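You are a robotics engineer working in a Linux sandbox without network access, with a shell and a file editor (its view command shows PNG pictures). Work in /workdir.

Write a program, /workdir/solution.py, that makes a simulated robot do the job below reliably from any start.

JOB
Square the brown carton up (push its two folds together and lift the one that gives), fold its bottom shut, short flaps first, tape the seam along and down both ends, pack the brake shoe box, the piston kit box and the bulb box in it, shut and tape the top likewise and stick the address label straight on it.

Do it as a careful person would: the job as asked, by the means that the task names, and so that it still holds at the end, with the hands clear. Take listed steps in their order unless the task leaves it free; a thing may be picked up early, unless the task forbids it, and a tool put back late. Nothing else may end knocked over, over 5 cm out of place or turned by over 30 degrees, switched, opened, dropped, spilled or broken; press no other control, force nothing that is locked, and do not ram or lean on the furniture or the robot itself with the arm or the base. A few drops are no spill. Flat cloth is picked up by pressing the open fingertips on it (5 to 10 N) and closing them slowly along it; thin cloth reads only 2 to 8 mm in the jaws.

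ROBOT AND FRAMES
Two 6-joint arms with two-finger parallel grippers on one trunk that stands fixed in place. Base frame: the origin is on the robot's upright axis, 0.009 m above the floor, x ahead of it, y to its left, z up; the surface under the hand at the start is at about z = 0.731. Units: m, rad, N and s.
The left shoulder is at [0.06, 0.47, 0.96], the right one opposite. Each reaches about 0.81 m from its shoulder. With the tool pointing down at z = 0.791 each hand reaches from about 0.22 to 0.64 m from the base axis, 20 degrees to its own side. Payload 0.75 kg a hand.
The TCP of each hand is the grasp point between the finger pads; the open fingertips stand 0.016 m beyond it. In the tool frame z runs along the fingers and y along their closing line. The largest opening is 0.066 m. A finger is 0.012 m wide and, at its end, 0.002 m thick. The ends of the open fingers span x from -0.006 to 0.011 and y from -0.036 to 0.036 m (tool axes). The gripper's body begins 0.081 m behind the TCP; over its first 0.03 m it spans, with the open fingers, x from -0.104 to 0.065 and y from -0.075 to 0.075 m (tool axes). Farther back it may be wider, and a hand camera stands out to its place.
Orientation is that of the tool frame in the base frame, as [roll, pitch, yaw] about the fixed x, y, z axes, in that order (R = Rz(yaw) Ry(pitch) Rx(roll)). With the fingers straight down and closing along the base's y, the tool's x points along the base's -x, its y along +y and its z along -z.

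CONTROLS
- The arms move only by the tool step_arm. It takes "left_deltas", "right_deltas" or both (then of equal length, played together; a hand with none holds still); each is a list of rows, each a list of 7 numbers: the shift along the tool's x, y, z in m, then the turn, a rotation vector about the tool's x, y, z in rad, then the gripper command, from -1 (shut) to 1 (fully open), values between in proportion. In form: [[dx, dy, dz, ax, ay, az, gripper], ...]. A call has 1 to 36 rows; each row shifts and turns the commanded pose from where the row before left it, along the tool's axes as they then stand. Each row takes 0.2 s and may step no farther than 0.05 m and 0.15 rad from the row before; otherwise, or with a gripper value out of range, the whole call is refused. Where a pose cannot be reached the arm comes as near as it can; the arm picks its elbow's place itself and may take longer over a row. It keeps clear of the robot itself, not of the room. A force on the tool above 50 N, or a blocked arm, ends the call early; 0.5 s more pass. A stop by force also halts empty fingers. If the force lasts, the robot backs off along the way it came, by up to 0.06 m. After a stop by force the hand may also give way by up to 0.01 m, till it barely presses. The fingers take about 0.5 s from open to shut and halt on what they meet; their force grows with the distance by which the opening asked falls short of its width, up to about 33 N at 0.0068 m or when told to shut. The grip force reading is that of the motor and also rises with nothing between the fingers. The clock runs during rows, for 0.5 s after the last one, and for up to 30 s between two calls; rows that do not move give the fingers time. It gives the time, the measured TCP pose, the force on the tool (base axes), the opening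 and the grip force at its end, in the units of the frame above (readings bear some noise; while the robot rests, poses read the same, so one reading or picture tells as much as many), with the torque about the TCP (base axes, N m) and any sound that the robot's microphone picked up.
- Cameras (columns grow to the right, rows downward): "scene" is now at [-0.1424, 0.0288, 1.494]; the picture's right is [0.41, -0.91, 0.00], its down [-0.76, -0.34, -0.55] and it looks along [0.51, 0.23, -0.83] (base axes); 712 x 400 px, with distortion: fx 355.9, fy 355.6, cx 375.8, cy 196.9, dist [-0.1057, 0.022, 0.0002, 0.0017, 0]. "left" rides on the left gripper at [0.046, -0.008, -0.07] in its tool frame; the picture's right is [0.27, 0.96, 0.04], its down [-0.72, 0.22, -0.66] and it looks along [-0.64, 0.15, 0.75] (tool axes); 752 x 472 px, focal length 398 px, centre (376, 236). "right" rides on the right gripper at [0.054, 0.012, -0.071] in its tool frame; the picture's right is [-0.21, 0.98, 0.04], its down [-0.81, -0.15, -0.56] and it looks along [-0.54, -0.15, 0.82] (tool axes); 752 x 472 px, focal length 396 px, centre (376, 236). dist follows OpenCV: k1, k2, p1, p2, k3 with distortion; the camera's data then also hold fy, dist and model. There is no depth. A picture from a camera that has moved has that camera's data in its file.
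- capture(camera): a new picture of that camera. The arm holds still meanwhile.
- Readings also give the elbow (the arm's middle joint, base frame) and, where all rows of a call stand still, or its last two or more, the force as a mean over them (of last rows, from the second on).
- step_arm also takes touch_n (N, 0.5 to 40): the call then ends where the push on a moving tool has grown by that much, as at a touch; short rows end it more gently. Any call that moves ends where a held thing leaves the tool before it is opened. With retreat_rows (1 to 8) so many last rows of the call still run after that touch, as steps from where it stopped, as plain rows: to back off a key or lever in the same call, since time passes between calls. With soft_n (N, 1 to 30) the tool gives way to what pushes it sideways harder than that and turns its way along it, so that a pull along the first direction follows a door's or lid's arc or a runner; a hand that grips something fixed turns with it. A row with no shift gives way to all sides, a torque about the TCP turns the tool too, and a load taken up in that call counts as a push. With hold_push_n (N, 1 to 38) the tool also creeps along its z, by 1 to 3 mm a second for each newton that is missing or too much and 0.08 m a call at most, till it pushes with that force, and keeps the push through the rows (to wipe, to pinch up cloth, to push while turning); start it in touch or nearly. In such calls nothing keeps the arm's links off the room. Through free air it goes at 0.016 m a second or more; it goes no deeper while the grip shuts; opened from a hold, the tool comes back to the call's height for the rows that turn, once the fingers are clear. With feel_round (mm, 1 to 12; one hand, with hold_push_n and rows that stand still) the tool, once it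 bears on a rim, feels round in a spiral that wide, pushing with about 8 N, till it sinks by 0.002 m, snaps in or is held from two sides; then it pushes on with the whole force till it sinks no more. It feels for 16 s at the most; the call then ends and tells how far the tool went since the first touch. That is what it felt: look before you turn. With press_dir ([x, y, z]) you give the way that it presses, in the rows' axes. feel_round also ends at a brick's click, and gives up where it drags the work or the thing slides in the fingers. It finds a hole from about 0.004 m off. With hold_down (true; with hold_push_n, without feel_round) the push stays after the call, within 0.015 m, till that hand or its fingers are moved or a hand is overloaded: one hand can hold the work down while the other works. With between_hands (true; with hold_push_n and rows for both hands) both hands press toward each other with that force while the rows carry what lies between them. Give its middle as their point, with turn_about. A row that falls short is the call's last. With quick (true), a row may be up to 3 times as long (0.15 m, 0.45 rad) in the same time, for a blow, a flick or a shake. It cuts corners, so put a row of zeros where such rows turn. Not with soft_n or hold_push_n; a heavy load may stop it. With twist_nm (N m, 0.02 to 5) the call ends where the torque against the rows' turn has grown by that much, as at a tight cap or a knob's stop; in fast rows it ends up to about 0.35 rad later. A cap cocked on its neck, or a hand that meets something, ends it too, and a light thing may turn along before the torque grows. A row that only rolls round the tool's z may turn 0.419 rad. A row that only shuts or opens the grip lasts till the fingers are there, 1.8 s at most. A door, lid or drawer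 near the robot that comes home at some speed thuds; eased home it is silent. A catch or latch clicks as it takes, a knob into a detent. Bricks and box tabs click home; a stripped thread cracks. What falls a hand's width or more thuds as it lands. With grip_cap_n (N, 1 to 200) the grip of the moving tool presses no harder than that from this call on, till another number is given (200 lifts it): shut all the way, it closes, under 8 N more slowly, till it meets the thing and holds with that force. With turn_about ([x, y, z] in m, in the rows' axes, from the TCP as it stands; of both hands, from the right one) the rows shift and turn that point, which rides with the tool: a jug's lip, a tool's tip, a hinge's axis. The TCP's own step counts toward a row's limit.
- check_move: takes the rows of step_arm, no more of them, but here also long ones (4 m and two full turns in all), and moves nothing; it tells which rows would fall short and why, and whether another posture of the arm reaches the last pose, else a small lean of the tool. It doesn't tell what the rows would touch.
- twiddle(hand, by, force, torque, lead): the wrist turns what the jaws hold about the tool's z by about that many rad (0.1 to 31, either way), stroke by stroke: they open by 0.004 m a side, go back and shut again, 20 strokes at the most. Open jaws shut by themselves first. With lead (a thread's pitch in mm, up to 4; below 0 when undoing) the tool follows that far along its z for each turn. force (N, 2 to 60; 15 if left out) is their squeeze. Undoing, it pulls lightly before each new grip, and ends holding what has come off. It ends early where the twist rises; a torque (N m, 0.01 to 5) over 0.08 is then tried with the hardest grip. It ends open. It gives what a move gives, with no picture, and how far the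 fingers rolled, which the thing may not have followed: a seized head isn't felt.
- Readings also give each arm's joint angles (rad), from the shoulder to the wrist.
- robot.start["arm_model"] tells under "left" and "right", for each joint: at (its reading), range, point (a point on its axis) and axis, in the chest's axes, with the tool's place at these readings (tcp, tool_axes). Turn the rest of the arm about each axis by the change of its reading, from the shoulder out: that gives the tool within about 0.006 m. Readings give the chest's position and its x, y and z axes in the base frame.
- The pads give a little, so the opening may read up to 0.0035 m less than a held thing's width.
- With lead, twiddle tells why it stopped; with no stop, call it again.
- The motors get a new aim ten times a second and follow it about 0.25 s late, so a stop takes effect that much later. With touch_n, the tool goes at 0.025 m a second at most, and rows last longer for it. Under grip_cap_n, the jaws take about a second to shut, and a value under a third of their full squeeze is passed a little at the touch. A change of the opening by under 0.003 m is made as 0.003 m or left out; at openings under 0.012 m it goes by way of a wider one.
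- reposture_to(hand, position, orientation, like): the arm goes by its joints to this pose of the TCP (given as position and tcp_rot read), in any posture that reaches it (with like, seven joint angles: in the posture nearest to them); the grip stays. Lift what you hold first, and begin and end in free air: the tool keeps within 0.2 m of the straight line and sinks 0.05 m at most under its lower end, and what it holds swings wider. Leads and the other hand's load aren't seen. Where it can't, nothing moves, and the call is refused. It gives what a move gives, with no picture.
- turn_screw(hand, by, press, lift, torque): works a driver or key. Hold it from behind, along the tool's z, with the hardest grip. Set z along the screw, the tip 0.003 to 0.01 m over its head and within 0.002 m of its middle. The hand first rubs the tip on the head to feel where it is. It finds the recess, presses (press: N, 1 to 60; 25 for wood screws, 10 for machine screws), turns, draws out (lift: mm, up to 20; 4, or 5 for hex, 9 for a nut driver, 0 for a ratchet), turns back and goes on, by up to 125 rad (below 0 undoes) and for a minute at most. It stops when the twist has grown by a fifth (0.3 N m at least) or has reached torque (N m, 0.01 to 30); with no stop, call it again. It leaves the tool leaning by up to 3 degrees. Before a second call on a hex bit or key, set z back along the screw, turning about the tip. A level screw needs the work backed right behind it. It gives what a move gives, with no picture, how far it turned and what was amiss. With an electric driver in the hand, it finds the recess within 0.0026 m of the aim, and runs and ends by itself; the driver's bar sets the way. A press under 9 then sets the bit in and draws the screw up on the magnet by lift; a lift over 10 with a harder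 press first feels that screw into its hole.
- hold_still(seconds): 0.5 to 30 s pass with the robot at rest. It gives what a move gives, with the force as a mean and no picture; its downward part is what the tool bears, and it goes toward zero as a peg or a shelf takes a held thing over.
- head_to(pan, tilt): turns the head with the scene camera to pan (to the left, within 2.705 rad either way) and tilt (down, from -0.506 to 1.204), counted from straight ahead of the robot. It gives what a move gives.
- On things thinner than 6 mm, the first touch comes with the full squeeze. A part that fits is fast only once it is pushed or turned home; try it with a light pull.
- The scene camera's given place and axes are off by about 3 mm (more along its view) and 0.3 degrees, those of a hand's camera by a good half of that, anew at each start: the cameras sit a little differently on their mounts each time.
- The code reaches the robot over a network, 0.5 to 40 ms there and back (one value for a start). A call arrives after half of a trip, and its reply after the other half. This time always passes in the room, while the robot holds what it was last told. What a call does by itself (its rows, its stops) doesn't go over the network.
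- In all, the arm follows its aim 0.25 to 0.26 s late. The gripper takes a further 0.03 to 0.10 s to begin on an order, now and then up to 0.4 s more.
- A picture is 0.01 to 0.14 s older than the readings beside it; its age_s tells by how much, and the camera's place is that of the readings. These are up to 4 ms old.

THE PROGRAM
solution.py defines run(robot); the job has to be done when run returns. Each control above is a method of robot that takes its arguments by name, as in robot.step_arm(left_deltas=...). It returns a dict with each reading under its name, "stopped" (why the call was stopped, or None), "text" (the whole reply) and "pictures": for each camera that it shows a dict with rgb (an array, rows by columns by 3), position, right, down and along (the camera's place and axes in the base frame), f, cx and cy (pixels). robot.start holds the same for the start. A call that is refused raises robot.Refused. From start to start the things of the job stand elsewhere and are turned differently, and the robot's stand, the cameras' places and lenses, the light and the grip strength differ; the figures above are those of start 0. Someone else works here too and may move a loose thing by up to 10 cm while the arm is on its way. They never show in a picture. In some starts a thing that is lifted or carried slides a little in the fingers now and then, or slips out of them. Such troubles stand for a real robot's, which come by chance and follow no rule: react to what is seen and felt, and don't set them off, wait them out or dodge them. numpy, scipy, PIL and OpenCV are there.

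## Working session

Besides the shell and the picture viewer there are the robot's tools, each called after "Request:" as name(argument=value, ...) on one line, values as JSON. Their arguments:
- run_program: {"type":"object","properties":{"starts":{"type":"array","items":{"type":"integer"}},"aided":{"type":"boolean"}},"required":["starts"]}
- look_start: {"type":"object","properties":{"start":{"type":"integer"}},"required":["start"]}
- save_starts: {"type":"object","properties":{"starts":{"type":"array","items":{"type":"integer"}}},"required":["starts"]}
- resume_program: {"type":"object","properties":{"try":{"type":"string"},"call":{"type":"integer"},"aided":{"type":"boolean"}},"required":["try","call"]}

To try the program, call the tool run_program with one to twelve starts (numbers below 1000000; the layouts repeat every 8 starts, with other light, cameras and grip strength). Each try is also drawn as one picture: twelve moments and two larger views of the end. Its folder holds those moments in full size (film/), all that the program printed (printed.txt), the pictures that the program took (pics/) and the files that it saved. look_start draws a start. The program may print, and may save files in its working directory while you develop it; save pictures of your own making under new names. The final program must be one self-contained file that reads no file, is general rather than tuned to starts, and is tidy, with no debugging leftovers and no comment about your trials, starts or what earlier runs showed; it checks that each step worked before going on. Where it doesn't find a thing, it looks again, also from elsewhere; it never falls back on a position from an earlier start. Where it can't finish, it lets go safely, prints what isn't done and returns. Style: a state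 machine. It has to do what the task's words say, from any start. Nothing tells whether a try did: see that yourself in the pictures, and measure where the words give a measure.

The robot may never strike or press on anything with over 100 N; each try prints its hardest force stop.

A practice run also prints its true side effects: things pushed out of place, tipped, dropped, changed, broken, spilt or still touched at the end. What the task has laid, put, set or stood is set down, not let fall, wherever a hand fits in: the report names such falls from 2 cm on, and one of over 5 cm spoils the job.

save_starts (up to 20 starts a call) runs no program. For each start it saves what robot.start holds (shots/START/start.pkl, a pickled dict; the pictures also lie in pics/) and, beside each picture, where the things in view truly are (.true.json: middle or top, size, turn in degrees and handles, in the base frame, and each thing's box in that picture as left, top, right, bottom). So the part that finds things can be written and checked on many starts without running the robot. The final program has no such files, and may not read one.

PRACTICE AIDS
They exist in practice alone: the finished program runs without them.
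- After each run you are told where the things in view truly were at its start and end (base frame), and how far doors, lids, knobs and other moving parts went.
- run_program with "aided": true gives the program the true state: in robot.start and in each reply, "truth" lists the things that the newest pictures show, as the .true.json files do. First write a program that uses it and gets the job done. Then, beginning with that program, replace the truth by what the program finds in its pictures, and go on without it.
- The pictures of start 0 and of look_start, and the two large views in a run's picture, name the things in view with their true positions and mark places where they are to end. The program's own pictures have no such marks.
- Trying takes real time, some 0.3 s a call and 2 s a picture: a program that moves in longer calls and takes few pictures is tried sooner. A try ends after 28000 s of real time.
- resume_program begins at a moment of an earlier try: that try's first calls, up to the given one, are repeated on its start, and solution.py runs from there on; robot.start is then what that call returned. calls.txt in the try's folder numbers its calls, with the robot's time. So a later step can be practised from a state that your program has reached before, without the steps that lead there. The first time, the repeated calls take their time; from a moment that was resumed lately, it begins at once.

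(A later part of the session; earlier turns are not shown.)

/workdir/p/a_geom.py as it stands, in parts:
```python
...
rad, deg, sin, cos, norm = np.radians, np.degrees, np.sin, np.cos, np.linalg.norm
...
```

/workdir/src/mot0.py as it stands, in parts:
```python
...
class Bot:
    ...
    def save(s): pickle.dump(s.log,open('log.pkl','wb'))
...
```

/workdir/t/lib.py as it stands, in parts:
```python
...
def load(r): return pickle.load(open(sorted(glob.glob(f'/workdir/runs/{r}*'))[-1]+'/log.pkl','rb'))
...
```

View /workdir/t/a.png

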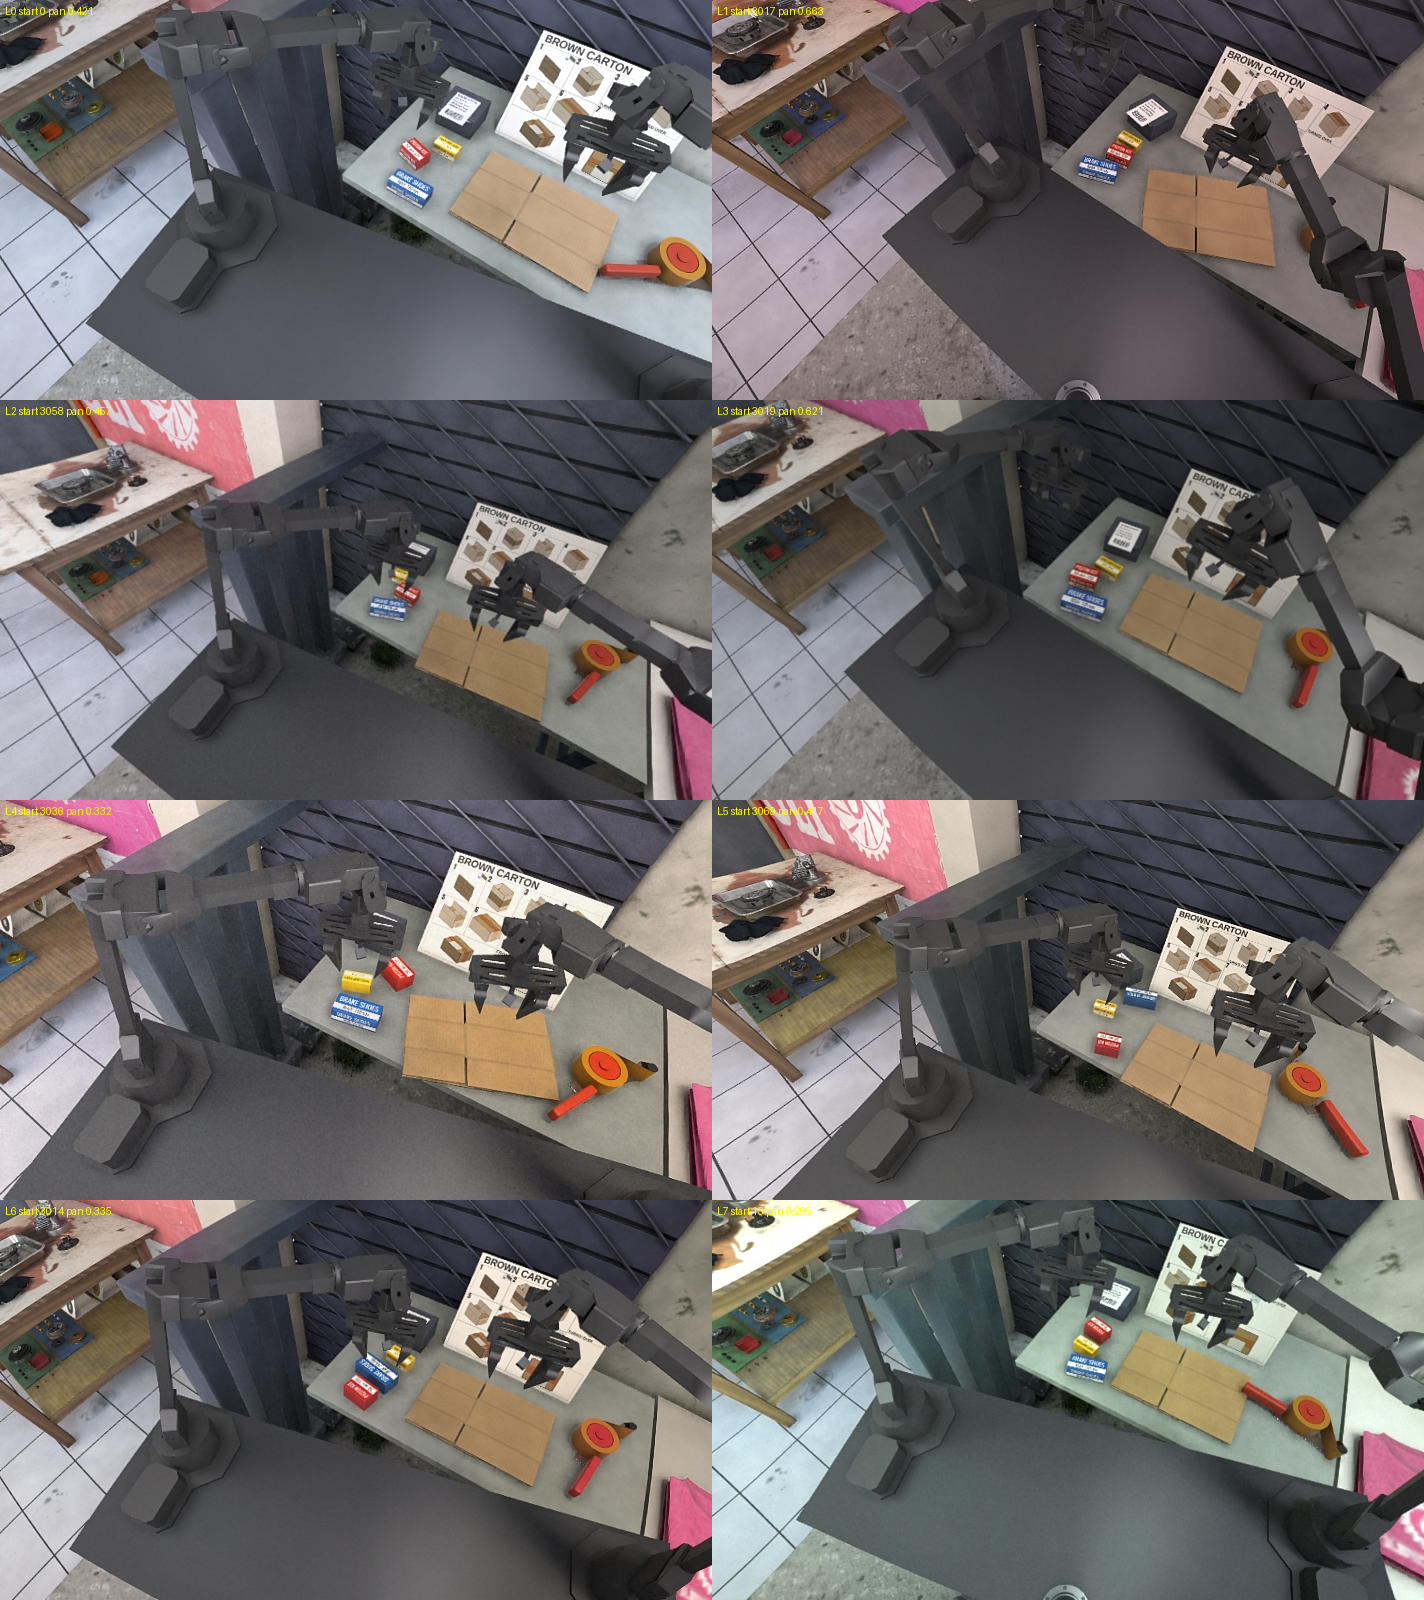

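```bash
cd /workdir && python3 - <<'E'
from PIL import Image
a=Image.open('runs/178_start146/pics/000_scene.png').convert('RGB').crop((0,30,240,260)).resize((960,920),Image.LANCZOS)
b=Image.open('runs/178_start146/pics/000_left.png').convert('RGB')
c=Image.open('runs/178_start148/pics/000_left.png').convert('RGB')
W=Image.new('RGB',(960+752,944));W.paste(a,(0,0));W.paste(b,(960,0));W.paste(c,(960,472));W.save('t/a.png')
E
cat runs/178_start146/pics/000_scene.json; echo; cat runs/178_start148/pics/000_left.json
```

```text
{"position": [-0.1254, -0.0027, 1.5096], "right": [-0.0331, -0.9995, 0.0], "down": [-0.7018, 0.0232, -0.712], "along": [0.7116, -0.0236, -0.7022], "f": 318.8, "cx": 353.4, "cy": 197.8, "fy": 318.5, "dist": [-0.1107, 0.0322, -0.0005, 0.0005, 0], "model": "radial", "age_s": 0.025}
{"position": [0.2116, 0.6493, 1.2479], "right": [-0.2439, 0.9698, -0.0023], "down": [0.7452, 0.1889, 0.6395], "along": [0.6206, 0.1543, -0.7688], "f": 366.2, "cx": 376.0, "cy": 236.0, "age_s": 0.077}
```

View /workdir/t/a.png

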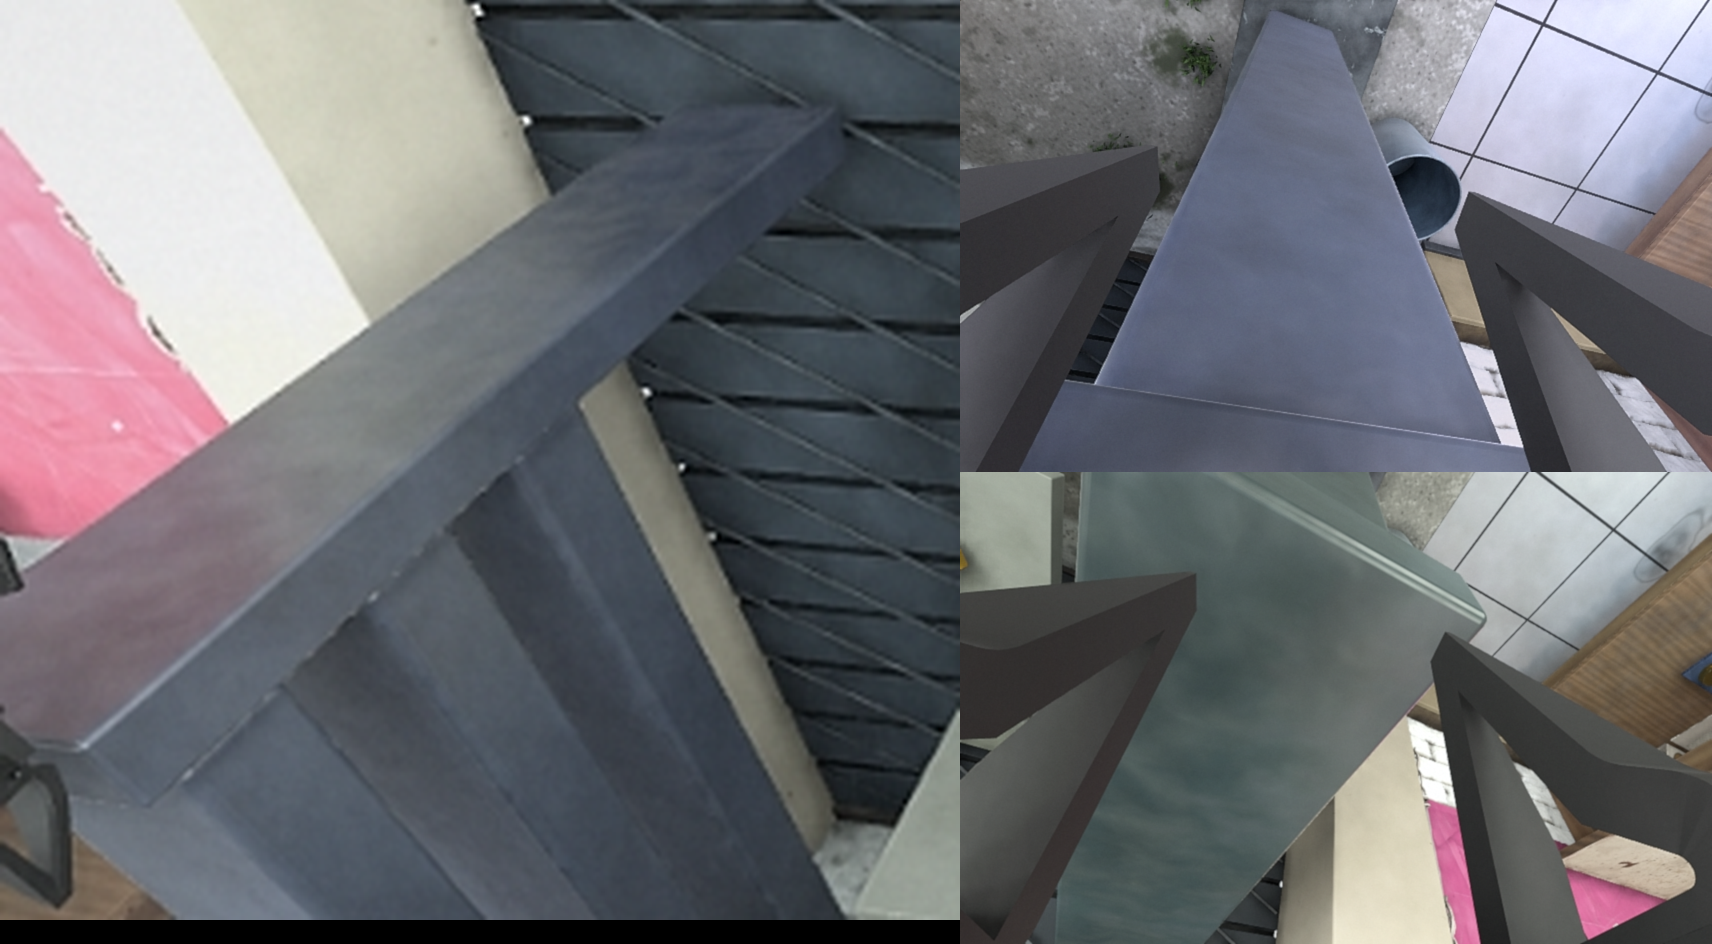

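```bash
cd /workdir && python3 - <<'E'
import json,numpy as np,cv2
def ray(c,u,v):
    if 'dist' in c:
        K=np.array([[c['f'],0,c['cx']],[0,c['fy'],c['cy']],[0,0,1]])
        x,y=cv2.undistortPointsIter(np.array([[[u,v]]],float),K,np.array(c['dist'],float),None,None,(3,100,1e-9))[0,0]
    else: x,y=(u-c['cx'])/c['f'],(v-c['cy'])/c['f']
    return np.array(c['right'])*x+np.array(c['down'])*y+np.array(c['along'])
S=json.load(open('runs/178_start146/pics/000_scene.json'));L=json.load(open('runs/178_start146/pics/000_left.json'))
n=np.cross(ray(L,105,380),ray(L,560,445));o=np.array(S['position']);d=ray(S,37.5,230.75)
t=n@(np.array(L['position'])-o)/(n@d);P=o+t*d;print('bottom corner',P)
d=ray(S,21.3,217);t=np.linalg.norm((P-o)[:2])/np.linalg.norm(d[:2]);T=o+t*d;print('top corner',T)
d=ray(S,835/4,30+108/4);print('far corner',o+d*(T[2]-o[2])/d[2])
d=ray(S,680/4,30+104/4);print('far outer corner',o+d*(T[2]-o[2])/d[2])
E
```

```text
bottom corner [0.27729798 0.63977994 1.03702059]
top corner [0.27636782 0.64036202 1.08069836]
far corner [1.08089749 0.50165211 1.08069836]
far outer corner [1.11497381 0.6675766  1.08069836]
```

Request:
save_starts(starts=[146,148,142,4000,4001,4002,4003,4004,4005,4006,4007,4008,4009,4010,4011,4012,4013,4014,4015,4016])

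```text
shots/146: start.pkl, pics/000_scene.true.json, pics/000_right.true.json, pics/000_left.true.json
shots/148: start.pkl, pics/000_scene.true.json, pics/000_right.true.json, pics/000_left.true.json
shots/142: start.pkl, pics/000_scene.true.json, pics/000_right.true.json, pics/000_left.true.json
shots/4000: start.pkl, pics/000_scene.true.json, pics/000_right.true.json, pics/000_left.true.json
shots/4001: start.pkl, pics/000_scene.true.json, pics/000_right.true.json, pics/000_left.true.json
shots/4002: start.pkl, pics/000_scene.true.json, pics/000_right.true.json, pics/000_left.true.json
shots/4003: start.pkl, pics/000_scene.true.json, pics/000_right.true.json, pics/000_left.true.json
shots/4004: start.pkl, pics/000_scene.true.json, pics/000_right.true.json, pics/000_left.true.json
shots/4005: start.pkl, pics/000_scene.true.json, pics/000_right.true.json, pics/000_left.true.json
shots/4006: start.pkl, pics/000_scene.true.json, pics/000_right.true.json, pics/000_left.true.json
shots/4007: start.pkl, pics/000_scene.true.json, pics/000_right.true.json, pics/000_left.true.json
shots/4008: start.pkl, pics/000_scene.true.json, pics/000_right.true.json, pics/000_left.true.json
shots/4009: start.pkl, pics/000_scene.true.json, pics/000_right.true.json, pics/000_left.true.json
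shots/4010: start.pkl, pics/000_scene.true.json, pics/000_right.true.json, pics/000_left.true.json
shots/4011: start.pkl, pics/000_scene.true.json, pics/000_right.true.json, pics/000_left.true.json
shots/4012: start.pkl, pics/000_scene.true.json, pics/000_right.true.json, pics/000_left.true.json
shots/4013: start.pkl, pics/000_scene.true.json, pics/000_right.true.json, pics/000_left.true.json
shots/4014: start.pkl, pics/000_scene.true.json, pics/000_right.true.json, pics/000_left.true.json
shots/4015: start.pkl, pics/000_scene.true.json, pics/000_right.true.json, pics/000_left.true.json
shots/4016: start.pkl, pics/000_scene.true.json, pics/000_right.true.json, pics/000_left.true.json
```

```bash
cd /workdir && cat > t/rail.py <<'E'
import json,numpy as np,cv2
def ray(c,u,v):
    K=np.array([[c['f'],0,c['cx']],[0,c['fy'],c['cy']],[0,0,1]])
    x,y=cv2.undistortPointsIter(np.array([[[u,v]]],float),K,np.array(c['dist'],float),None,None,(3,100,1e-9))[0,0]
    return np.array(c['right'])*x+np.array(c['down'])*y+np.array(c['along'])
D={0:(0,(343,175),(540,300)),1:(3017,(342,185),(625,368)),2:(3058,(336,210),(645,380)),3:(3019,(313,190),(625,380)),4:(3036,(283,208),(660,375)),5:(3069,(323,229),(628,398)),6:(3014,(307,190),(645,345)),7:(15,(305,177),(588,280))}
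F={}
for k,(n,a,b) in D.items():
    import pickle
    c=pickle.load(open(f'/workdir/shots/{n}/start.pkl','rb'))['pictures']['scene'];o=np.array(c['position'])
    A,B=[(o+ray(c,*p)*(0.731-o[2])/ray(c,*p)[2])[:2] for p in (a,b)]
    e=(B-A)/np.linalg.norm(B-A);F[k]=(A,np.array([[e[0],-e[1]],[e[1],e[0]]]))
loc=[F[2][1].T@(np.array(p)-F[2][0]) for p in ((0.276,0.640),(1.081,0.502))]
RAIL={k:[A+R@p for p in loc] for k,(A,R) in F.items()}
def gap(k,pts):
    a,b=RAIL[k];e=(b-a)/np.linalg.norm(b-a);n=np.array([-e[1],e[0]])
    u=(pts[:,:2]-a)@e;v=(pts[:,:2]-a)@n
    d=np.stack([np.maximum(-u,u-0.85),np.maximum(-v,v-0.15),pts[:,2]-1.09],1)
    return (np.linalg.norm(np.maximum(d,0),axis=1)+np.minimum(d.max(1),0)).min()
if __name__=='__main__':
    for k in RAIL: print(k,np.round(F[k][0],3),np.round(RAIL[k],3).tolist())
E
python3 t/rail.py; grep -n "def arm_solids" -A22 p/*.py; grep -n "^def room" -B2 -A22 p/*.py; ls -la runs/17[67]*/ | head -30; sed -n 1,60p t/h.py; ls p
```

```text
0 [0.351 0.346] [[0.228, 0.612], [1.02, 0.412]]
1 [0.191 0.403] [[0.006, 0.629], [0.823, 0.635]]
2 [0.419 0.384] [[0.276, 0.64], [1.081, 0.502]]
3 [0.255 0.456] [[0.076, 0.688], [0.893, 0.67]]
4 [0.379 0.354] [[0.237, 0.61], [1.041, 0.468]]
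5 [0.426 0.379] [[0.293, 0.64], [1.092, 0.472]]
6 [0.366 0.327] [[0.226, 0.585], [1.03, 0.437]]
7 [0.308 0.299] [[0.152, 0.547], [0.963, 0.45]]
p/b_things.py:45:def arm_solids(hand, q, gap):
p/b_things.py-46-    base = turn(Z, SIDE[hand] * q[0])
p/b_things.py-47-    upper = Pose(SHOULDER[hand], base @ turn(Y, q[1] + ELBOW_CRANK))
p/b_things.py-48-    lower = Pose(upper.at(0, 0, UPPER_ARM), base @ turn(Y, q[1] + q[2]))
p/b_things.py-49-    return hand_solids(forward(hand, q), gap) + [solid(link, Z * 0.14, (0.07, 0.08, 0.36)) for link in (lower, upper)]
p/b_things.py-50-
p/b_things.py-51-
p/b_things.py-52-def distance(points, block):
p/b_things.py-53-    """How near the points come to a solid made from CUBE; below zero if one is inside."""
p/b_things.py-54-    edges = block[[4, 2, 1]] - block[0]
p/b_things.py-55-    lengths = norm(edges, axis=1)
p/b_things.py-56-    beyond = np.abs((points - block.mean(0)) @ edges.T) / lengths - lengths / 2
p/b_things.py-57-    return np.min(norm(np.maximum(beyond, 0), axis=1) + np.minimum(beyond.max(1), 0))
p/b_things.py-58-
p/b_things.py-59-
p/b_things.py-60-def room(hand, pose, blocks):
p/b_things.py-61-    """The least of a hand pose's margins: to the end of its reach, to its joints' ends and to the blocks."""
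p/b_things.py-62-    reach = spare_reach(hand, pose) - 0.008
p/b_things.py-63-    joints = max(map(joint_room, postures(hand, pose))) / 6 if reach > 0 else reach
p/b_things.py-64-    points = solid(pose, 0, 1, hand_points(round(pose.gap or 0, 3)))
p/b_things.py-65-    return min(reach, joints, *(distance(points, block) for block in (DECK, *blocks)))
p/b_things.py-66-
p/b_things.py-67-
p/b_things.py-58-
p/b_things.py-59-
p/b_things.py:60:def room(hand, pose, blocks):
p/b_things.py-61-    """The least of a hand pose's margins: to the end of its reach, to its joints' ends and to the blocks."""
p/b_things.py-62-    reach = spare_reach(hand, pose) - 0.008
p/b_things.py-63-    joints = max(map(joint_room, postures(hand, pose))) / 6 if reach > 0 else reach
p/b_things.py-64-    points = solid(pose, 0, 1, hand_points(round(pose.gap or 0, 3)))
p/b_things.py-65-    return min(reach, joints, *(distance(points, block) for block in (DECK, *blocks)))
p/b_things.py-66-
p/b_things.py-67-
p/b_things.py:68:def roomiest(hand, poses, blocks, enough=0.008):
p/b_things.py-69-    """The first of the poses that has enough room, or else the one with the most."""
p/b_things.py-70-    return max(poses, key=lambda pose: min(room(hand, pose, blocks), enough))
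p/b_things.py-71-
p/b_things.py-72-
p/b_things.py-73-@dataclass
p/b_things.py-74-class Thing:
p/b_things.py-75-    p: np.ndarray
p/b_things.py-76-    R: np.ndarray
p/b_things.py-77-    shape: np.ndarray = 0.0
p/b_things.py-78-    name: str = ''
p/b_things.py-79-    at = Pose.at
p/b_things.py-80-    surround, print_size, likeness, turns_deg = 13, 0, 0.55, range(-45, 46, 15)
p/b_things.py-81-    spread = (0.02, 0.02, 0, 0.2)
p/b_things.py-82-
p/b_things.py-83-    def varied(self, change):
p/b_things.py-84-        """The thing shifted by change[:3], turned by change[3] and reshaped by the rest."""
p/b_things.py-85-        shape = self.shape + change[4:] if len(change) > 4 else self.shape
p/b_things.py-86-        return replace(self, p=self.p + change[:3], R=turn(Z, change[3]) @ self.R, shape=shape)
p/b_things.py-87-
p/b_things.py-88-    def near(self, other, within, within_deg):
p/b_things.py-89-        return norm(self.p - other.p) < within and self.R[:, 0] @ other.R[:, 0] > cos(rad(within_deg))
p/b_things.py-90-
runs/176_start130/:
total 3280
drwxr-xr-x   2 agent agent    4096 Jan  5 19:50 .
drwxr-xr-x 380 agent agent   16384 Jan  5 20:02 ..
-rw-r--r--   1 agent agent   12595 Jan  1  1970 calls.txt
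-rw-r--r--   1 agent agent 1498499 Jan  1  1970 film.png
-rw-r--r--   1 agent agent   21644 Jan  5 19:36 log.txt
-rw-r--r--   1 agent agent       0 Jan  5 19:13 printed.txt
-rw-r--r--   1 agent agent 1686821 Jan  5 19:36 saves.pkl
-rw-r--r--   1 agent agent  107018 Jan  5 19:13 solution.py

runs/176_start3007/:
total 3272
drwxr-xr-x   2 agent agent    4096 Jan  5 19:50 .
drwxr-xr-x 380 agent agent   16384 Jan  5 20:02 ..
-rw-r--r--   1 agent agent   12554 Jan  1  1970 calls.txt
-rw-r--r--   1 agent agent 1490125 Jan  1  1970 film.png
-rw-r--r--   1 agent agent   21756 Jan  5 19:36 log.txt
-rw-r--r--   1 agent agent       0 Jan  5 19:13 printed.txt
-rw-r--r--   1 agent agent 1683528 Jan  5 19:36 saves.pkl
-rw-r--r--   1 agent agent  107018 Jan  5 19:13 solution.py

runs/176_start3019/:
total 3172
drwxr-xr-x   2 agent agent    4096 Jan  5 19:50 .
drwxr-xr-x 380 agent agent   16384 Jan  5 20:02 ..
-rw-r--r--   1 agent agent   12250 Jan  1  1970 calls.txt
-rw-r--r--   1 agent agent 1446310 Jan  1  1970 film.png
-rw-r--r--   1 agent agent   20792 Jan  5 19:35 log.txt
-rw-r--r--   1 agent agent       0 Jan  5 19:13 printed.txt
import sys,types,pickle,glob,json,time,os,numpy as np
m=types.ModuleType('sol');sys.modules['sol']=m
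exec(compile(''.join(open(f).read() for f in sorted(glob.glob('/workdir/p/*.py'))),'s','exec'),m.__dict__);from sol import *
sys.path.insert(0,'/workdir/t');from mont import mont
class Fake:
    def __init__(s,r): s.start=r
def rundir(r): return sorted(glob.glob('/workdir/runs/'+r+'*'))[-1]
def shots(r): return pickle.load(open((r if '/' in r else rundir(r))+'/log.pkl','rb'))
from scipy.optimize import least_squares
def casts(L):
    return {c:colour_cast(cv2.imdecode([l for l in L if l['cam']==c][0]['pic']['rgb'],1)) for c in {l['cam'] for l in L}}
def mkview(l,off=None,err=None,seat=None,cast=None):
    a=Arms(Fake(l['r']));p=dict(l['pic'])
    if p['rgb'].ndim==1: p['rgb']=cv2.imdecode(p['rgb'],1)
    raw=p['rgb']
    if cast: p['rgb']=raw/cast[l['cam']];raw=np.uint8(p['rgb'].clip(0,255))
    off=l.get('off') if off is None else off;err=l.get('err') if err is None else err
    if off: a.offset=off
    a.seat=seat or rich(l.get('seat')) or a.seat
    v=View(l['cam'],p,a,err[l['cam']] if err else np.zeros(6));v.raw=raw;return v
def draw(v,*things,crop=None,s=1,reach=3):
    im=v.raw[...,::-1].copy();im[v.blind>0]=im[v.blind>0]*0.7+np.array([50,0,0]);im=cv2.resize(im,None,fx=s,fy=s,interpolation=cv2.INTER_CUBIC if s>1 else cv2.INTER_AREA)
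    for t in things:
        W,N=v.outline(t.solids())
        for p in v.project(W@np.vstack(t.solids())): cv2.circle(im,tuple(np.int32((p+.5)*s)),1,(0,0,255),-1)
        for p in v.edges(t,reach).pixels: cv2.circle(im,tuple(np.int32((p+.5)*s)),1,(0,255,0),-1)
    if crop:
        c=np.int32(v.project(things[0].p)*s);w,h=np.int32(np.array(crop)*s);im=cv2.getRectSubPix(im,(int(w),int(h)),(float(c[0]),float(c[1])))
    return im
def flat_truth(T):
    T={t['name'].replace('brown carton ',''):t for t in T} if isinstance(T,list) else T
    u=level(rad(T['brown carton']['yaw']));u*=-np.sign(u[1]);R=np.column_stack([u,Z,np.cross(u,Z)])
    return Carton(vec(*T['brown carton']['centre'])+R@(level(rad(2))*0.075+Y*0.002),R,rad([2,0,0,0,0,0]))
def diff(a,b,per=np.pi): return f"d({I_((a.p-b.p)*1000)}) {deg(wrap(heading(a.R[:,0])-heading(b.R[:,0]),per)):.1f}"
def final(r,i=-1):
    sv,tr=pickle.load(open(rundir(r)+'/saves.pkl','rb'));a,b,c,T=pickle.loads(sv[i][2]);return rich(a),rich(b),rich(c),T
def cal76(n):
    "views, carton, and truth moved into the calibrated frame"
    off,err,seat,c=pickle.load(open('/workdir/t/cal76.pkl','rb'))[n];c=rich(c);L=shots(f'076_start{n}');V=[mkview(l,off,err,rich(seat)) for l in L];T=final(f'076_start{n}')[3]
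    for v,l in zip(V,L): v.tag=l['tag']
    T={**json.load(open('/workdir/t/extra.json'))[str(n)],**T};t=flat_truth(T);G=Pose(c.p,c.R)@Pose(t.p,t.R).inverse()
    return V,c,{k:G@Pose(vec(*x['centre']),turn(Z,rad(x['yaw']))) for k,x in T.items() if x.get('yaw') is not None and 'centre' in x},T
def wire(v,solids,im=None,col=(0,255,0)):
    im=v.raw[...,::-1].copy() if im is None else im
    for s in solids: cv2.polylines(im,[cv2.convexHull(np.int32(v.project(s)*16))],True,col,1,cv2.LINE_AA,4)
    return im
def cut(im,c,w,h,s=1): return cv2.resize(cv2.getRectSubPix(im,(w,h),tuple(map(float,c))),None,fx=s,fy=s,interpolation=cv2.INTER_CUBIC)
def grid(ims,n): ims=ims+[ims[0]*0]*(-len(ims)%n);cv2.imwrite('/workdir/t/a.png',np.vstack([np.hstack(ims[i:i+n]) for i in range(0,len(ims),n)]))
def gauge(L):
    "map from the true frame into the calibrated one, for a run that began with the survey"
    i=[i for i,l in enumerate(L) if l['tag']=='look carton'][0];c=rich(L[i]['job'])['carton'];t=flat_truth([t for l in L[:i+1] for t in l['truth']])
    return Pose(c.p,c.R)@Pose(t.p,t.R).inverse()
a_geom.py
b_things.py
c_eyes.py
d_job.py
z_dev.py
```

```bash
cd /workdir && sed -n 330,1000p p/d_job.py | cut -c1-170 | head -330
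```

```text
        up = 0
        for off in (0.008, 0.005, 0.002, -0.001, -0.003):
            up += 0.6 * (right(start, 0).p - arms.pose('right').p)[2]
            arms.line(0.005, right=right(start, 0, off, up))
        arms.sweep(lambda s: opened(start, 0.6 * s), 6)
        most_brace += max(0, SAFE_FORCE - norm(arms.reply['left_force']))
        arms.sweep(lambda s: opened(start, 0.6 + 0.4 * s), 4)
        for angle_deg in (start + 12, start + 24):
            arms.sweep(lambda s: opened(angle_deg - 12 * (1 - s)), 7)
            given = (arms.pose('left').p - left(angle_deg, slide).p - arms.pose('right').p + right(angle_deg, slide).p) @ u
            log('  given', round(given, 4))  #D
            if given > 0.016:
                self.fold_height -= 0.001
                raise Trouble('the fingers have slipped off a fold')
            if given < -0.0045:
                self.fold_height += 0.001
                arms.sweep(lambda s: opened(np.interp(s, [0, 0.7], [angle_deg, start]), np.interp(s, [0, 0.7, 1], [1, 0.6, 0])), 20)
                raise Trouble('the carton has come up flat')
        arms.sweep(lambda s: opened(np.interp(s, [0, 1], [start + 24, 80])), 25)
        note('80')  #D
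        behind = (left(80, slide).p - arms.pose('left').p) @ u
        arms.sweep(lambda s: opened(80 + 22 * s, behind=behind * s), 12)
        note('102', 'scene', behind)  #D
        require(arms.lag('right')[2] < -0.0025, 'the right fingers have slid down the wall')
        arms.line(0.004, left(102, slide, 0.012))
        note('off')  #D
        arms.line(0.01, left(102, slide, 0.03, 0.06))
        arms.line(0.025, left(40, slide, 0.17, 0.2))
        note('gone')  #D
        arms.sweep(lambda s: opened(102 + 34 * s, hands=['right'], behind=behind), 16)
        note('136')  #D
        arms.sweep(lambda s: {'right': right(136 - 30 * s, slide - behind, 0, 0.035 * s)}, 14, rest=4)
        arms.line(0.025, right=right(60, slide, 0, 0.12))
        arms.swing(**PARK)
        require(self.look().shape[0] > rad(60), 'the carton has sprung back')
        return 'check_square'

    def check_square(self):
        if self.look().shape[0] < rad(60):
            return 'square'
        self.steps_done, self.other_stances = 1, []
        return 'stand'

    def stand(self):
        self.carry(STAND_PLACE, (0, 13, 13, 0.033), (-90, -8, -13, 0.012), self.work_needs)
        return 'true_up'

    def true_up(self):
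        """Squeezes the ends square, as the short flaps jam in a tube that is a few degrees out."""
        arms, carton = self.arms, self.look()

        def hands(clearance, up=0.0):
            poses = clamp(carton.at(0, 0, 0.01 + up), heading(carton.R[:, 0]), 0, (10, 10), clearance, WIDE)
            return {hand: replace(pose, R=turn(Z, rad(2)) @ pose.R) for hand, pose in poses.items()}

        arms.swing(**hands(0.04, 0.1))
        arms.line(**hands(0.015))
        arms.line(0.003, **hands(0))
        arms.line(0.003, **{hand: arms.pressing(hand, pose, -SIDE[hand] * carton.R[:, 0] * 8) for hand, pose in hands(0).items()}, rest=3)
        note('true')  #D
        arms.line(0.003, **hands(0))
        arms.line(0.005, **hands(0.02))
        arms.line(**hands(0.04, 0.1))
        arms.swing(**PARK)
        self.carton = replace(carton, shape=vec(np.pi / 2, *carton.shape[1:]))
        return 'fold_short'

    def work_needs(self, carton):
        carton = carton if self.upright else carton.varied(FOLDING_DRIFT)
        holding = [steady(carton.lid(), 0.03), on_far_flap(carton, 90, 0, 0.052, 0)]
        turning = [] if self.upright else [clamp(carton.at(0, -0.035, 0.015), heading(carton.R[:, 0]), 75, (12, 12), 0.015)['left']]
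        taping = gun_at(carton.lid(), -0.125, -0.025, 72).moved(Y * (GUN_SPARE - 0.015)) @ GUN_GRIP
        return [('left', pose) for pose in holding + turning] + [('right', taping), ('right', gun_beside(carton, 1, 0.055, 0.03))]

    def free_place(self, carton, place, needs):
        """The carton set down as near to a place as leaves room for it and for the hands' poses that needs() lists."""
        blocks = self.blocks()
        wish, play = np.array(place).T
        foot = np.min(carton.corners()[:, 2])
        carton = carton.varied(vec(*wish[:2] - carton.p[:2], self.table.p[2] - foot, wish[2] - heading(carton.R[:, 0])))

        def merit(change):
            moved = carton.varied(change)
            hull, = moved.blocks()
            margins = [min(distance(hull, block), distance(block, hull)) - 0.02 * (place is PACK_PLACE) for block in blocks]
            margins.append((moved.p - self.table.p) @ self.table.R[:, 0] - 0.025)
            margins += [room(hand, pose, blocks) for hand, pose in needs(moved)]
            return -np.sum(np.exp(np.array(margins) / -0.006)) - 50 * norm(change * (1, 1, 1, 0.15)) ** 2

        steps = np.linspace(-1, 1, 7)
        return carton.varied(max((np.insert(play * (x, y, yaw), 2, 0) for x in steps for y in steps for yaw in steps[::3]), key=merit))

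    def carry(self, place, first, last, needs=lambda carton: []):
        """Takes the carton between both hands and sets it down near a place, rolled as the hands roll.

        first and last hold the hands' roll, their two dips and the grip's height over the carton's middle."""
        arms, carton = self.arms, self.look()
        if self.other_stances and carton.R[2] @ self.other_stances[0].R[2] > 0.9:
            first, last = SHIFTING
        quarter = turn(carton.R[:, 0], rad(last[0] - first[0]))
        lever = Z * first[3] + quarter[2] * last[3]
        corners = carton.corners() - carton.p - lever
        goal = self.free_place(replace(carton, R=quarter @ carton.R), place, lambda moved: [
            *needs(moved), *clamp(moved.at(*carton.R.T @ lever), heading(moved.R[:, 0]), last[0], last[1:3], 0.01).items()])

        def hands(s, clearance, lift=0.0, squeeze=0):
            middle, yaw, roll, *dips = mix(*[(end.at(*carton.R.T @ lever), heading(end.R[:, 0]), *grip[:3])
                                             for end, grip in ((carton, first), (goal, last))], s)
            middle[2] = self.table.p[2] + lift - np.min(corners @ turn(carton.R[:, 0], rad(roll - first[0]))[2])
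            poses = clamp(middle, yaw, roll, np.add(dips, np.interp(lift, [0.03, 0.1], [0, 13]) * cos(rad(roll))), clearance)
            return {hand: arms.pressing(hand, pose, squeeze * (Z / 10 - SIDE[hand] * level(yaw))) if squeeze else pose
                    for hand, pose in poses.items()}

        if heading(carton.R[:, 0]) > rad(-60) and (room('right', hands(0, 0.04, 0.1)['right'], []) < -0.006
                                                   or room('left', arms.as_read('left', hands(0, 0.012)['left']), []) < 0.002):
            self.turn_away()
            return self.carry(place, first, last, needs)
        arms.swing(**{hand: [hands(0, 0.04, 0.1)[hand], hands(0.5, 0)[hand], hands(1, 0)[hand]] for hand in HANDS})
        self.eyes.confirm(carton)
        self.other_stances = [goal]
        arms.line(**hands(0, 0.014, 0.04))
        arms.line(**hands(0, 0.012))
        arms.line(0.004, **hands(0, 0))
        arms.line(0.003, **hands(0, 0, 0, SQUEEZE), rest=2)
        note('squeezed', None)  #D
        arms.line(0.006, **hands(0, 0, 0.022, SQUEEZE))
        note('lifted')  #D
        arms.sweep(lambda s: hands(s, 0, 0.022, SQUEEZE), 24)
        note('moved')  #D
        arms.line(0.005, **hands(1, 0, 0, SQUEEZE))
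        arms.line(0.004, **hands(1, 0))
        arms.line(0.005, **hands(1, 0.015, 0.002))
        arms.line(**hands(1, 0.03, 0.14))
        arms.swing(**PARK)
        require(self.look().R[2] @ goal.R[2] > 0.9, 'the carton has not turned over')
        require(self.carton.near(goal, 0.02, 7), 'the carton has not come to its place')
        self.other_stances, self.set_at = [], goal

    def turn_away(self):
        """Pushes the carton's left end away, since the hands cannot get at both ends while it points at the robot."""
        arms, carton = self.arms, self.carton
        u, yaw = carton.R[:, 0], heading(carton.R[:, 0])
        start = fingertips(carton.p - u * 0.09 - np.cross(Z, u) * 0.1 + Z * 0.015, axes(dipped(level(yaw + rad(30)), 55), -Z), 0)
        arms.swing(left=start.back(0.1))
        arms.line(0.01, left=start)
        arms.line(0.004, left=start.moved(np.cross(Z, u) * 0.06))
        arms.line(left=start.back(0.1))
        arms.swing(left=PARK['left'])
        require(heading(self.look().R[:, 0]) < yaw - rad(3), 'the carton has not turned')

    def fold_short(self):
        """The fingers' backs bear down on the flaps' edges, since a level push would buckle the tube; the flaps spring back by half."""
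        arms, carton = self.arms, self.look()
        u, w = carton.R[:, 0], carton.R[:, 1]

        def push(angle_deg, force=0.0, off=0.0):
            dip_deg, twist_deg, skew_deg = (np.interp(angle_deg, [0, 30, 65, 100, 130], keys)
                                            for keys in ([0, 21, 34, 45, 68], [0, 0, 30, 48, 42], [10, 12, 14, 10, 0]))
            poses = {}
            for hand, side, inward in (('left', LEFT, turn(Z, -rad(skew_deg)) @ u), ('right', RIGHT, -u)):
                R = axes(dipped(inward, dip_deg), dipped(inward, dip_deg - 90) * np.tan(rad(twist_deg)) - w)
                pose = on_edge(carton.flap(side, rad(angle_deg)), R).moved(Z * off)
                poses[hand] = arms.pressing(hand, pose, dipped(inward, dip_deg + 69) * force)
            return poses

        stops = (0, 30, 65, 100, 122 if self.upright else 130, 60)
        arms.swing(**{hand: [push(angle_deg, 0, 0.05 * (angle_deg == 0))[hand] for angle_deg in stops] for hand in HANDS})
        self.eyes.confirm(carton)
        arms.line(**push(0, 0, 0.012))
        arms.line(0.004, **push(0, 1.5))
        for a, b in zip(stops, stops[1:]):
            arms.sweep(lambda s: push(a + (b - a) * s, 2.5) if b > a else push(a + (b - a) * s, 0, 0.012 * s), 11)
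            note(b)  #D
            require(max(norm(arms.lag(hand)) for hand in HANDS) < 0.024, 'a short flap is jammed')
        arms.line(**push(30, 0, 0.06))
        arms.swing(**PARK)
        self.carton = carton.folded(0, 65, 0, 65)
        self.look()  #D
        return 'fold_far'

    def fold_far(self):
        arms, carton = self.arms, self.look()
        lid, start = carton.lid(), carton.flap_deg(FAR)
        u, w = carton.R[:, 0], carton.R[:, 1]

        def hold(up):
            spot = lid.at(-0.052 - 0.15 * min(up, 0.06), 0.012, up - 0.016)
            return fingertips(spot, turn(u, rad(14)) @ axes(dipped(-u, 67), -w), WIDE, y=0.035)

        def roll(a, b):
            arms.sweep(lambda s: {'left': pinch(carton, 'left', FAR, a + (b - a) * s)}, 1 + int(abs(b - a) / 4))

        grip = pinch(carton, 'left', FAR, start, 0.04)
        arms.swing(left=[grip.back(0.08).moved(Z * 0.03), grip, pinch(carton, 'left', FAR, 80)], right=hold(0.14))
        arms.line(left=grip.back(0.05))
        arms.line(left=grip, right=hold(0.06 if start < 25 else 0.14))
        require(0.002 < arms.jaws('left', 0, 15) < 0.007, 'the jaws have missed the far flap')
        if start < 25:
            arms.line(0.005, right=hold(0))
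        note('held')  #D
        roll(start, 44)
        note('44')  #D
        arms.line(0.01, right=hold(0.14))
        roll(44, 78)
        note('78')  #D
        arms.swing(right=PARK['right'])
        roll(78, 60)
        self.carton = carton.folded(carton.flap_deg(NEAR), 87, 58, 87)
        return 'fold_near'

    def fold_near(self):
        """A finger's back bears down on the flap's edge, so that the carton neither slides nor tips; then the far flap is let go."""
        arms, carton = self.arms, self.look()
        u, w = carton.R[:, 0], carton.R[:, 1]

        def push(angle_deg, share=0.0, off=0.0):
            R = axes(dipped(w, np.interp(angle_deg, [0, 25, 90], [0, 21, 33])), -u)
            force = w * np.interp(angle_deg, [0, 25], [2, 0]) - Z * np.interp(angle_deg, [20, 45, 90], [7, 5.5, 5])
            return arms.pressing('right', on_edge(carton.flap(NEAR, rad(angle_deg)), R).moved(Z * off), force * share)

        arms.swing(right=[push(0, 0, 0.05), push(45), push(90)])
        arms.line(right=push(0, 0, 0.012))
        arms.line(0.004, right=push(0, 1))
        note('on')  #D
        for a in (0, 45):
            arms.sweep(lambda s: {'right': push(a + 45 * s, 1)}, 14)
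            note(a + 45, 'scene', I_(1000 * (arms.pose('right').p - push(a + 45).p) @ carton.R))  #D
            require(norm(arms.pose('right').p - push(a + 45).p) < 0.016, 'the near flap is jammed')
        arms.sweep(lambda s: {'right': push(90 - 45 * s, 0, 0.015 * s)}, 9)
        arms.line(right=push(30, 0, 0.05))
        held, crease = arms.goal('left'), carton.flap(FAR, 0).p
        arms.sweep(lambda s: {'left': nudge(vec(0, 0, 0, *u * rad(-22 * s)), crease) @ held}, 6)
        arms.jaws('left', 0.03)
        arms.line(left=arms.goal('left').back(0.07))
        arms.line(left=arms.goal('left').moved(Z * 0.06))
        self.carton = carton.folded(*CREASED)
        return 'hold_flaps'

    def hold_flaps(self):
        """Both long flaps are pressed shut at once; the left hand then spreads its fingers over the seam, which frees the right."""
        arms, carton = self.arms, self.look()

        def push(s, force, off=0.0):
            angles = np.interp(s, [0, 0.9], [CREASED[NEAR] - 4, 90]), np.interp(s, [0, 1], [CREASED[FAR] - 4, 90])
            poses = on_near_flap(carton, angles[0], off), on_far_flap(carton, angles[1], off)
            return {hand: arms.pressing(hand, pose, carton.flap(side, rad(angle)).R[:, 1] * force)
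                    for hand, side, angle, pose in zip(HANDS[::-1], (NEAR, FAR), angles, poses)}

        arms.swing(**{hand: [push(0, 0, 0.012)[hand].back(0.06), push(1, 0)[hand]] for hand in HANDS})
        arms.line(**push(0, 0, 0.012))
        arms.line(0.005, **push(0, 1))
        arms.sweep(lambda s: push(s, 1.5 + 3.5 * s), 13)
        arms.line(0.004, right=push(1, 9)['right'])
        note('shut', 'scene', *[I_(1000 * (arms.pose(hand).p - push(1, 0)[hand].p) @ carton.R) for hand in HANDS])  #D
        require(all(self.rests_on(*item) for item in push(1, 0).items()), 'the long flaps have not come down on the short ones')
        self.carton = carton.folded(90, 90, 90, 90)
        require(self.look().near(carton, 0.015, 7), 'the carton has slid away under the hands')
        carton = self.carton
        spread = on_far_flap(carton, 90, 0, 0.052, 0)
        arms.sweep(lambda s: {'left': arms.pressing('left', on_far_flap(carton, 90, 0, spread.gap * s), -Z * 5)}, 8)
        note('open', 'scene', I_(1000 * (arms.pose('left').p - on_far_flap(carton, 90, 0, 0.052).p) @ carton.R))  #D
        arms.line(0.004, left=arms.pressing('left', spread, -Z * 14))
        note('pressed', 'scene', I_(1000 * (arms.pose('left').p - spread.p) @ carton.R))  #D
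        require(self.rests_on('left', spread), 'the long flaps are not held shut')
        arms.line(0.01, right=arms.pose('right').back(0.05).moved(carton.R[:, 0] * 0.02))
        arms.swing(right=arms.aim['right'] - vec(0.6, 0.1, 0, 0, 0, 0))
        arms.swing(right=PARK['right'])
        return 'take_gun'

    def take_gun(self):
        self.taped, gun = False, self.grasp_gun(self.find_gun())
        if not (self.gun_place and gun.near(self.gun, 0.035, 18)):
            self.gun_place = gun
        self.gun = gun
        return 'right_gun'

    def find_gun(self, *other_stances):
        return self.eyes.follow(self.gun, *other_stances, masks=self.carton.solids())

    def grasp_gun(self, gun):
        """Shuts the right hand on the handle, and gives the gun as seen from close by."""
        arms = self.arms
        arms.swing(right=gun_grip(gun, 0.034).back(0.2))
        arms.line(right=gun_grip(gun).back(0.09))
        gun = self.eyes.confirm(gun, 'right', 0.015)
        grip = gun_grip(gun)
        arms.line(right=grip.back(0.06))
        arms.line(0.01, right=grip.back(0.003), rest=2)
        higher = arms.feel_down('right', 5) + GUN_THICKNESS / 2 - gun.p[2]
        note('around', None, round(higher, 4))  #D
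        require(abs(higher) < 0.009, 'the fingers have not come down on the table beside the tape gun')
        gun = gun.varied(vec(0, 0, higher, 0))
        arms.line(0.003, right=gun_grip(gun), rest=2)
        note('eased', None)  #D
        if arms.jaws('right', 0) > 0.021:  # only the fingertips have reached the handle
            arms.jaws('right', 0.034)
            arms.line(0.003, right=gun_grip(gun).back(-0.003), rest=2)
        require(0.015 < arms.jaws('right', 0) < 0.025, 'the jaws have missed the handle of the tape gun')
        arms.load['right'] = (GUN_GRIP.inverse().at(*GUN_BALANCE), GUN_WEIGHT)
        return gun

    def raise_gun(self, gun):
        self.arms.sweep(lambda s: {'right': gun_raised(gun, s, GUN_PICK)}, 22)
        require(self.arms.width('right') > 0.015, 'the tape gun has slipped out')

    def swing_gun(self, *poses):
        """Takes the gun to the first of the poses; it is turned high up, since it may hang low."""
        target = best_posture('right', list(poses))
        if self.arms.aim['right'][4] < 0:
            for posture in WRIST_FLIP[::-1]:
                self.arms.swing(right=posture)
        for roll in (self.arms.aim['right'][5], target[5]):
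            log('  inhand', inhand(self))  #D
            self.arms.swing(right=vec(*GUN_ALOFT, roll))
        log('  inhand', inhand(self))  #D
        self.arms.swing(right=list(poses))

    def right_gun(self):
        """Its weight may have swivelled the gun in the jaws: the hand turns back while the gun's side rests against the carton."""
        self.raise_gun(self.gun)
        arms, carton = self.arms, self.look()
        first = roomiest('right', [gun_beside(carton, 1, off, 0.03) for off in (0.06, 0.045, 0.035)], [], 0.02)
        self.swing_gun(first, gun_beside(carton, 0))
        arms.line(0.01, right=gun_beside(carton, 1, 0.005))
        note('beside', 'right', inhand(self))  #D
        arms.sweep(lambda s: {'right': gun_beside(carton, 1 - s)}, 20, rest=3)
        note('righted', 'right', inhand(self))  #D
        arms.line(right=gun_beside(carton, 0, 0.015, 0.01))
        arms.line(right=gun_beside(carton, 0, 0.02, 0.1))
        log('  inhand', inhand(self))  #D
```

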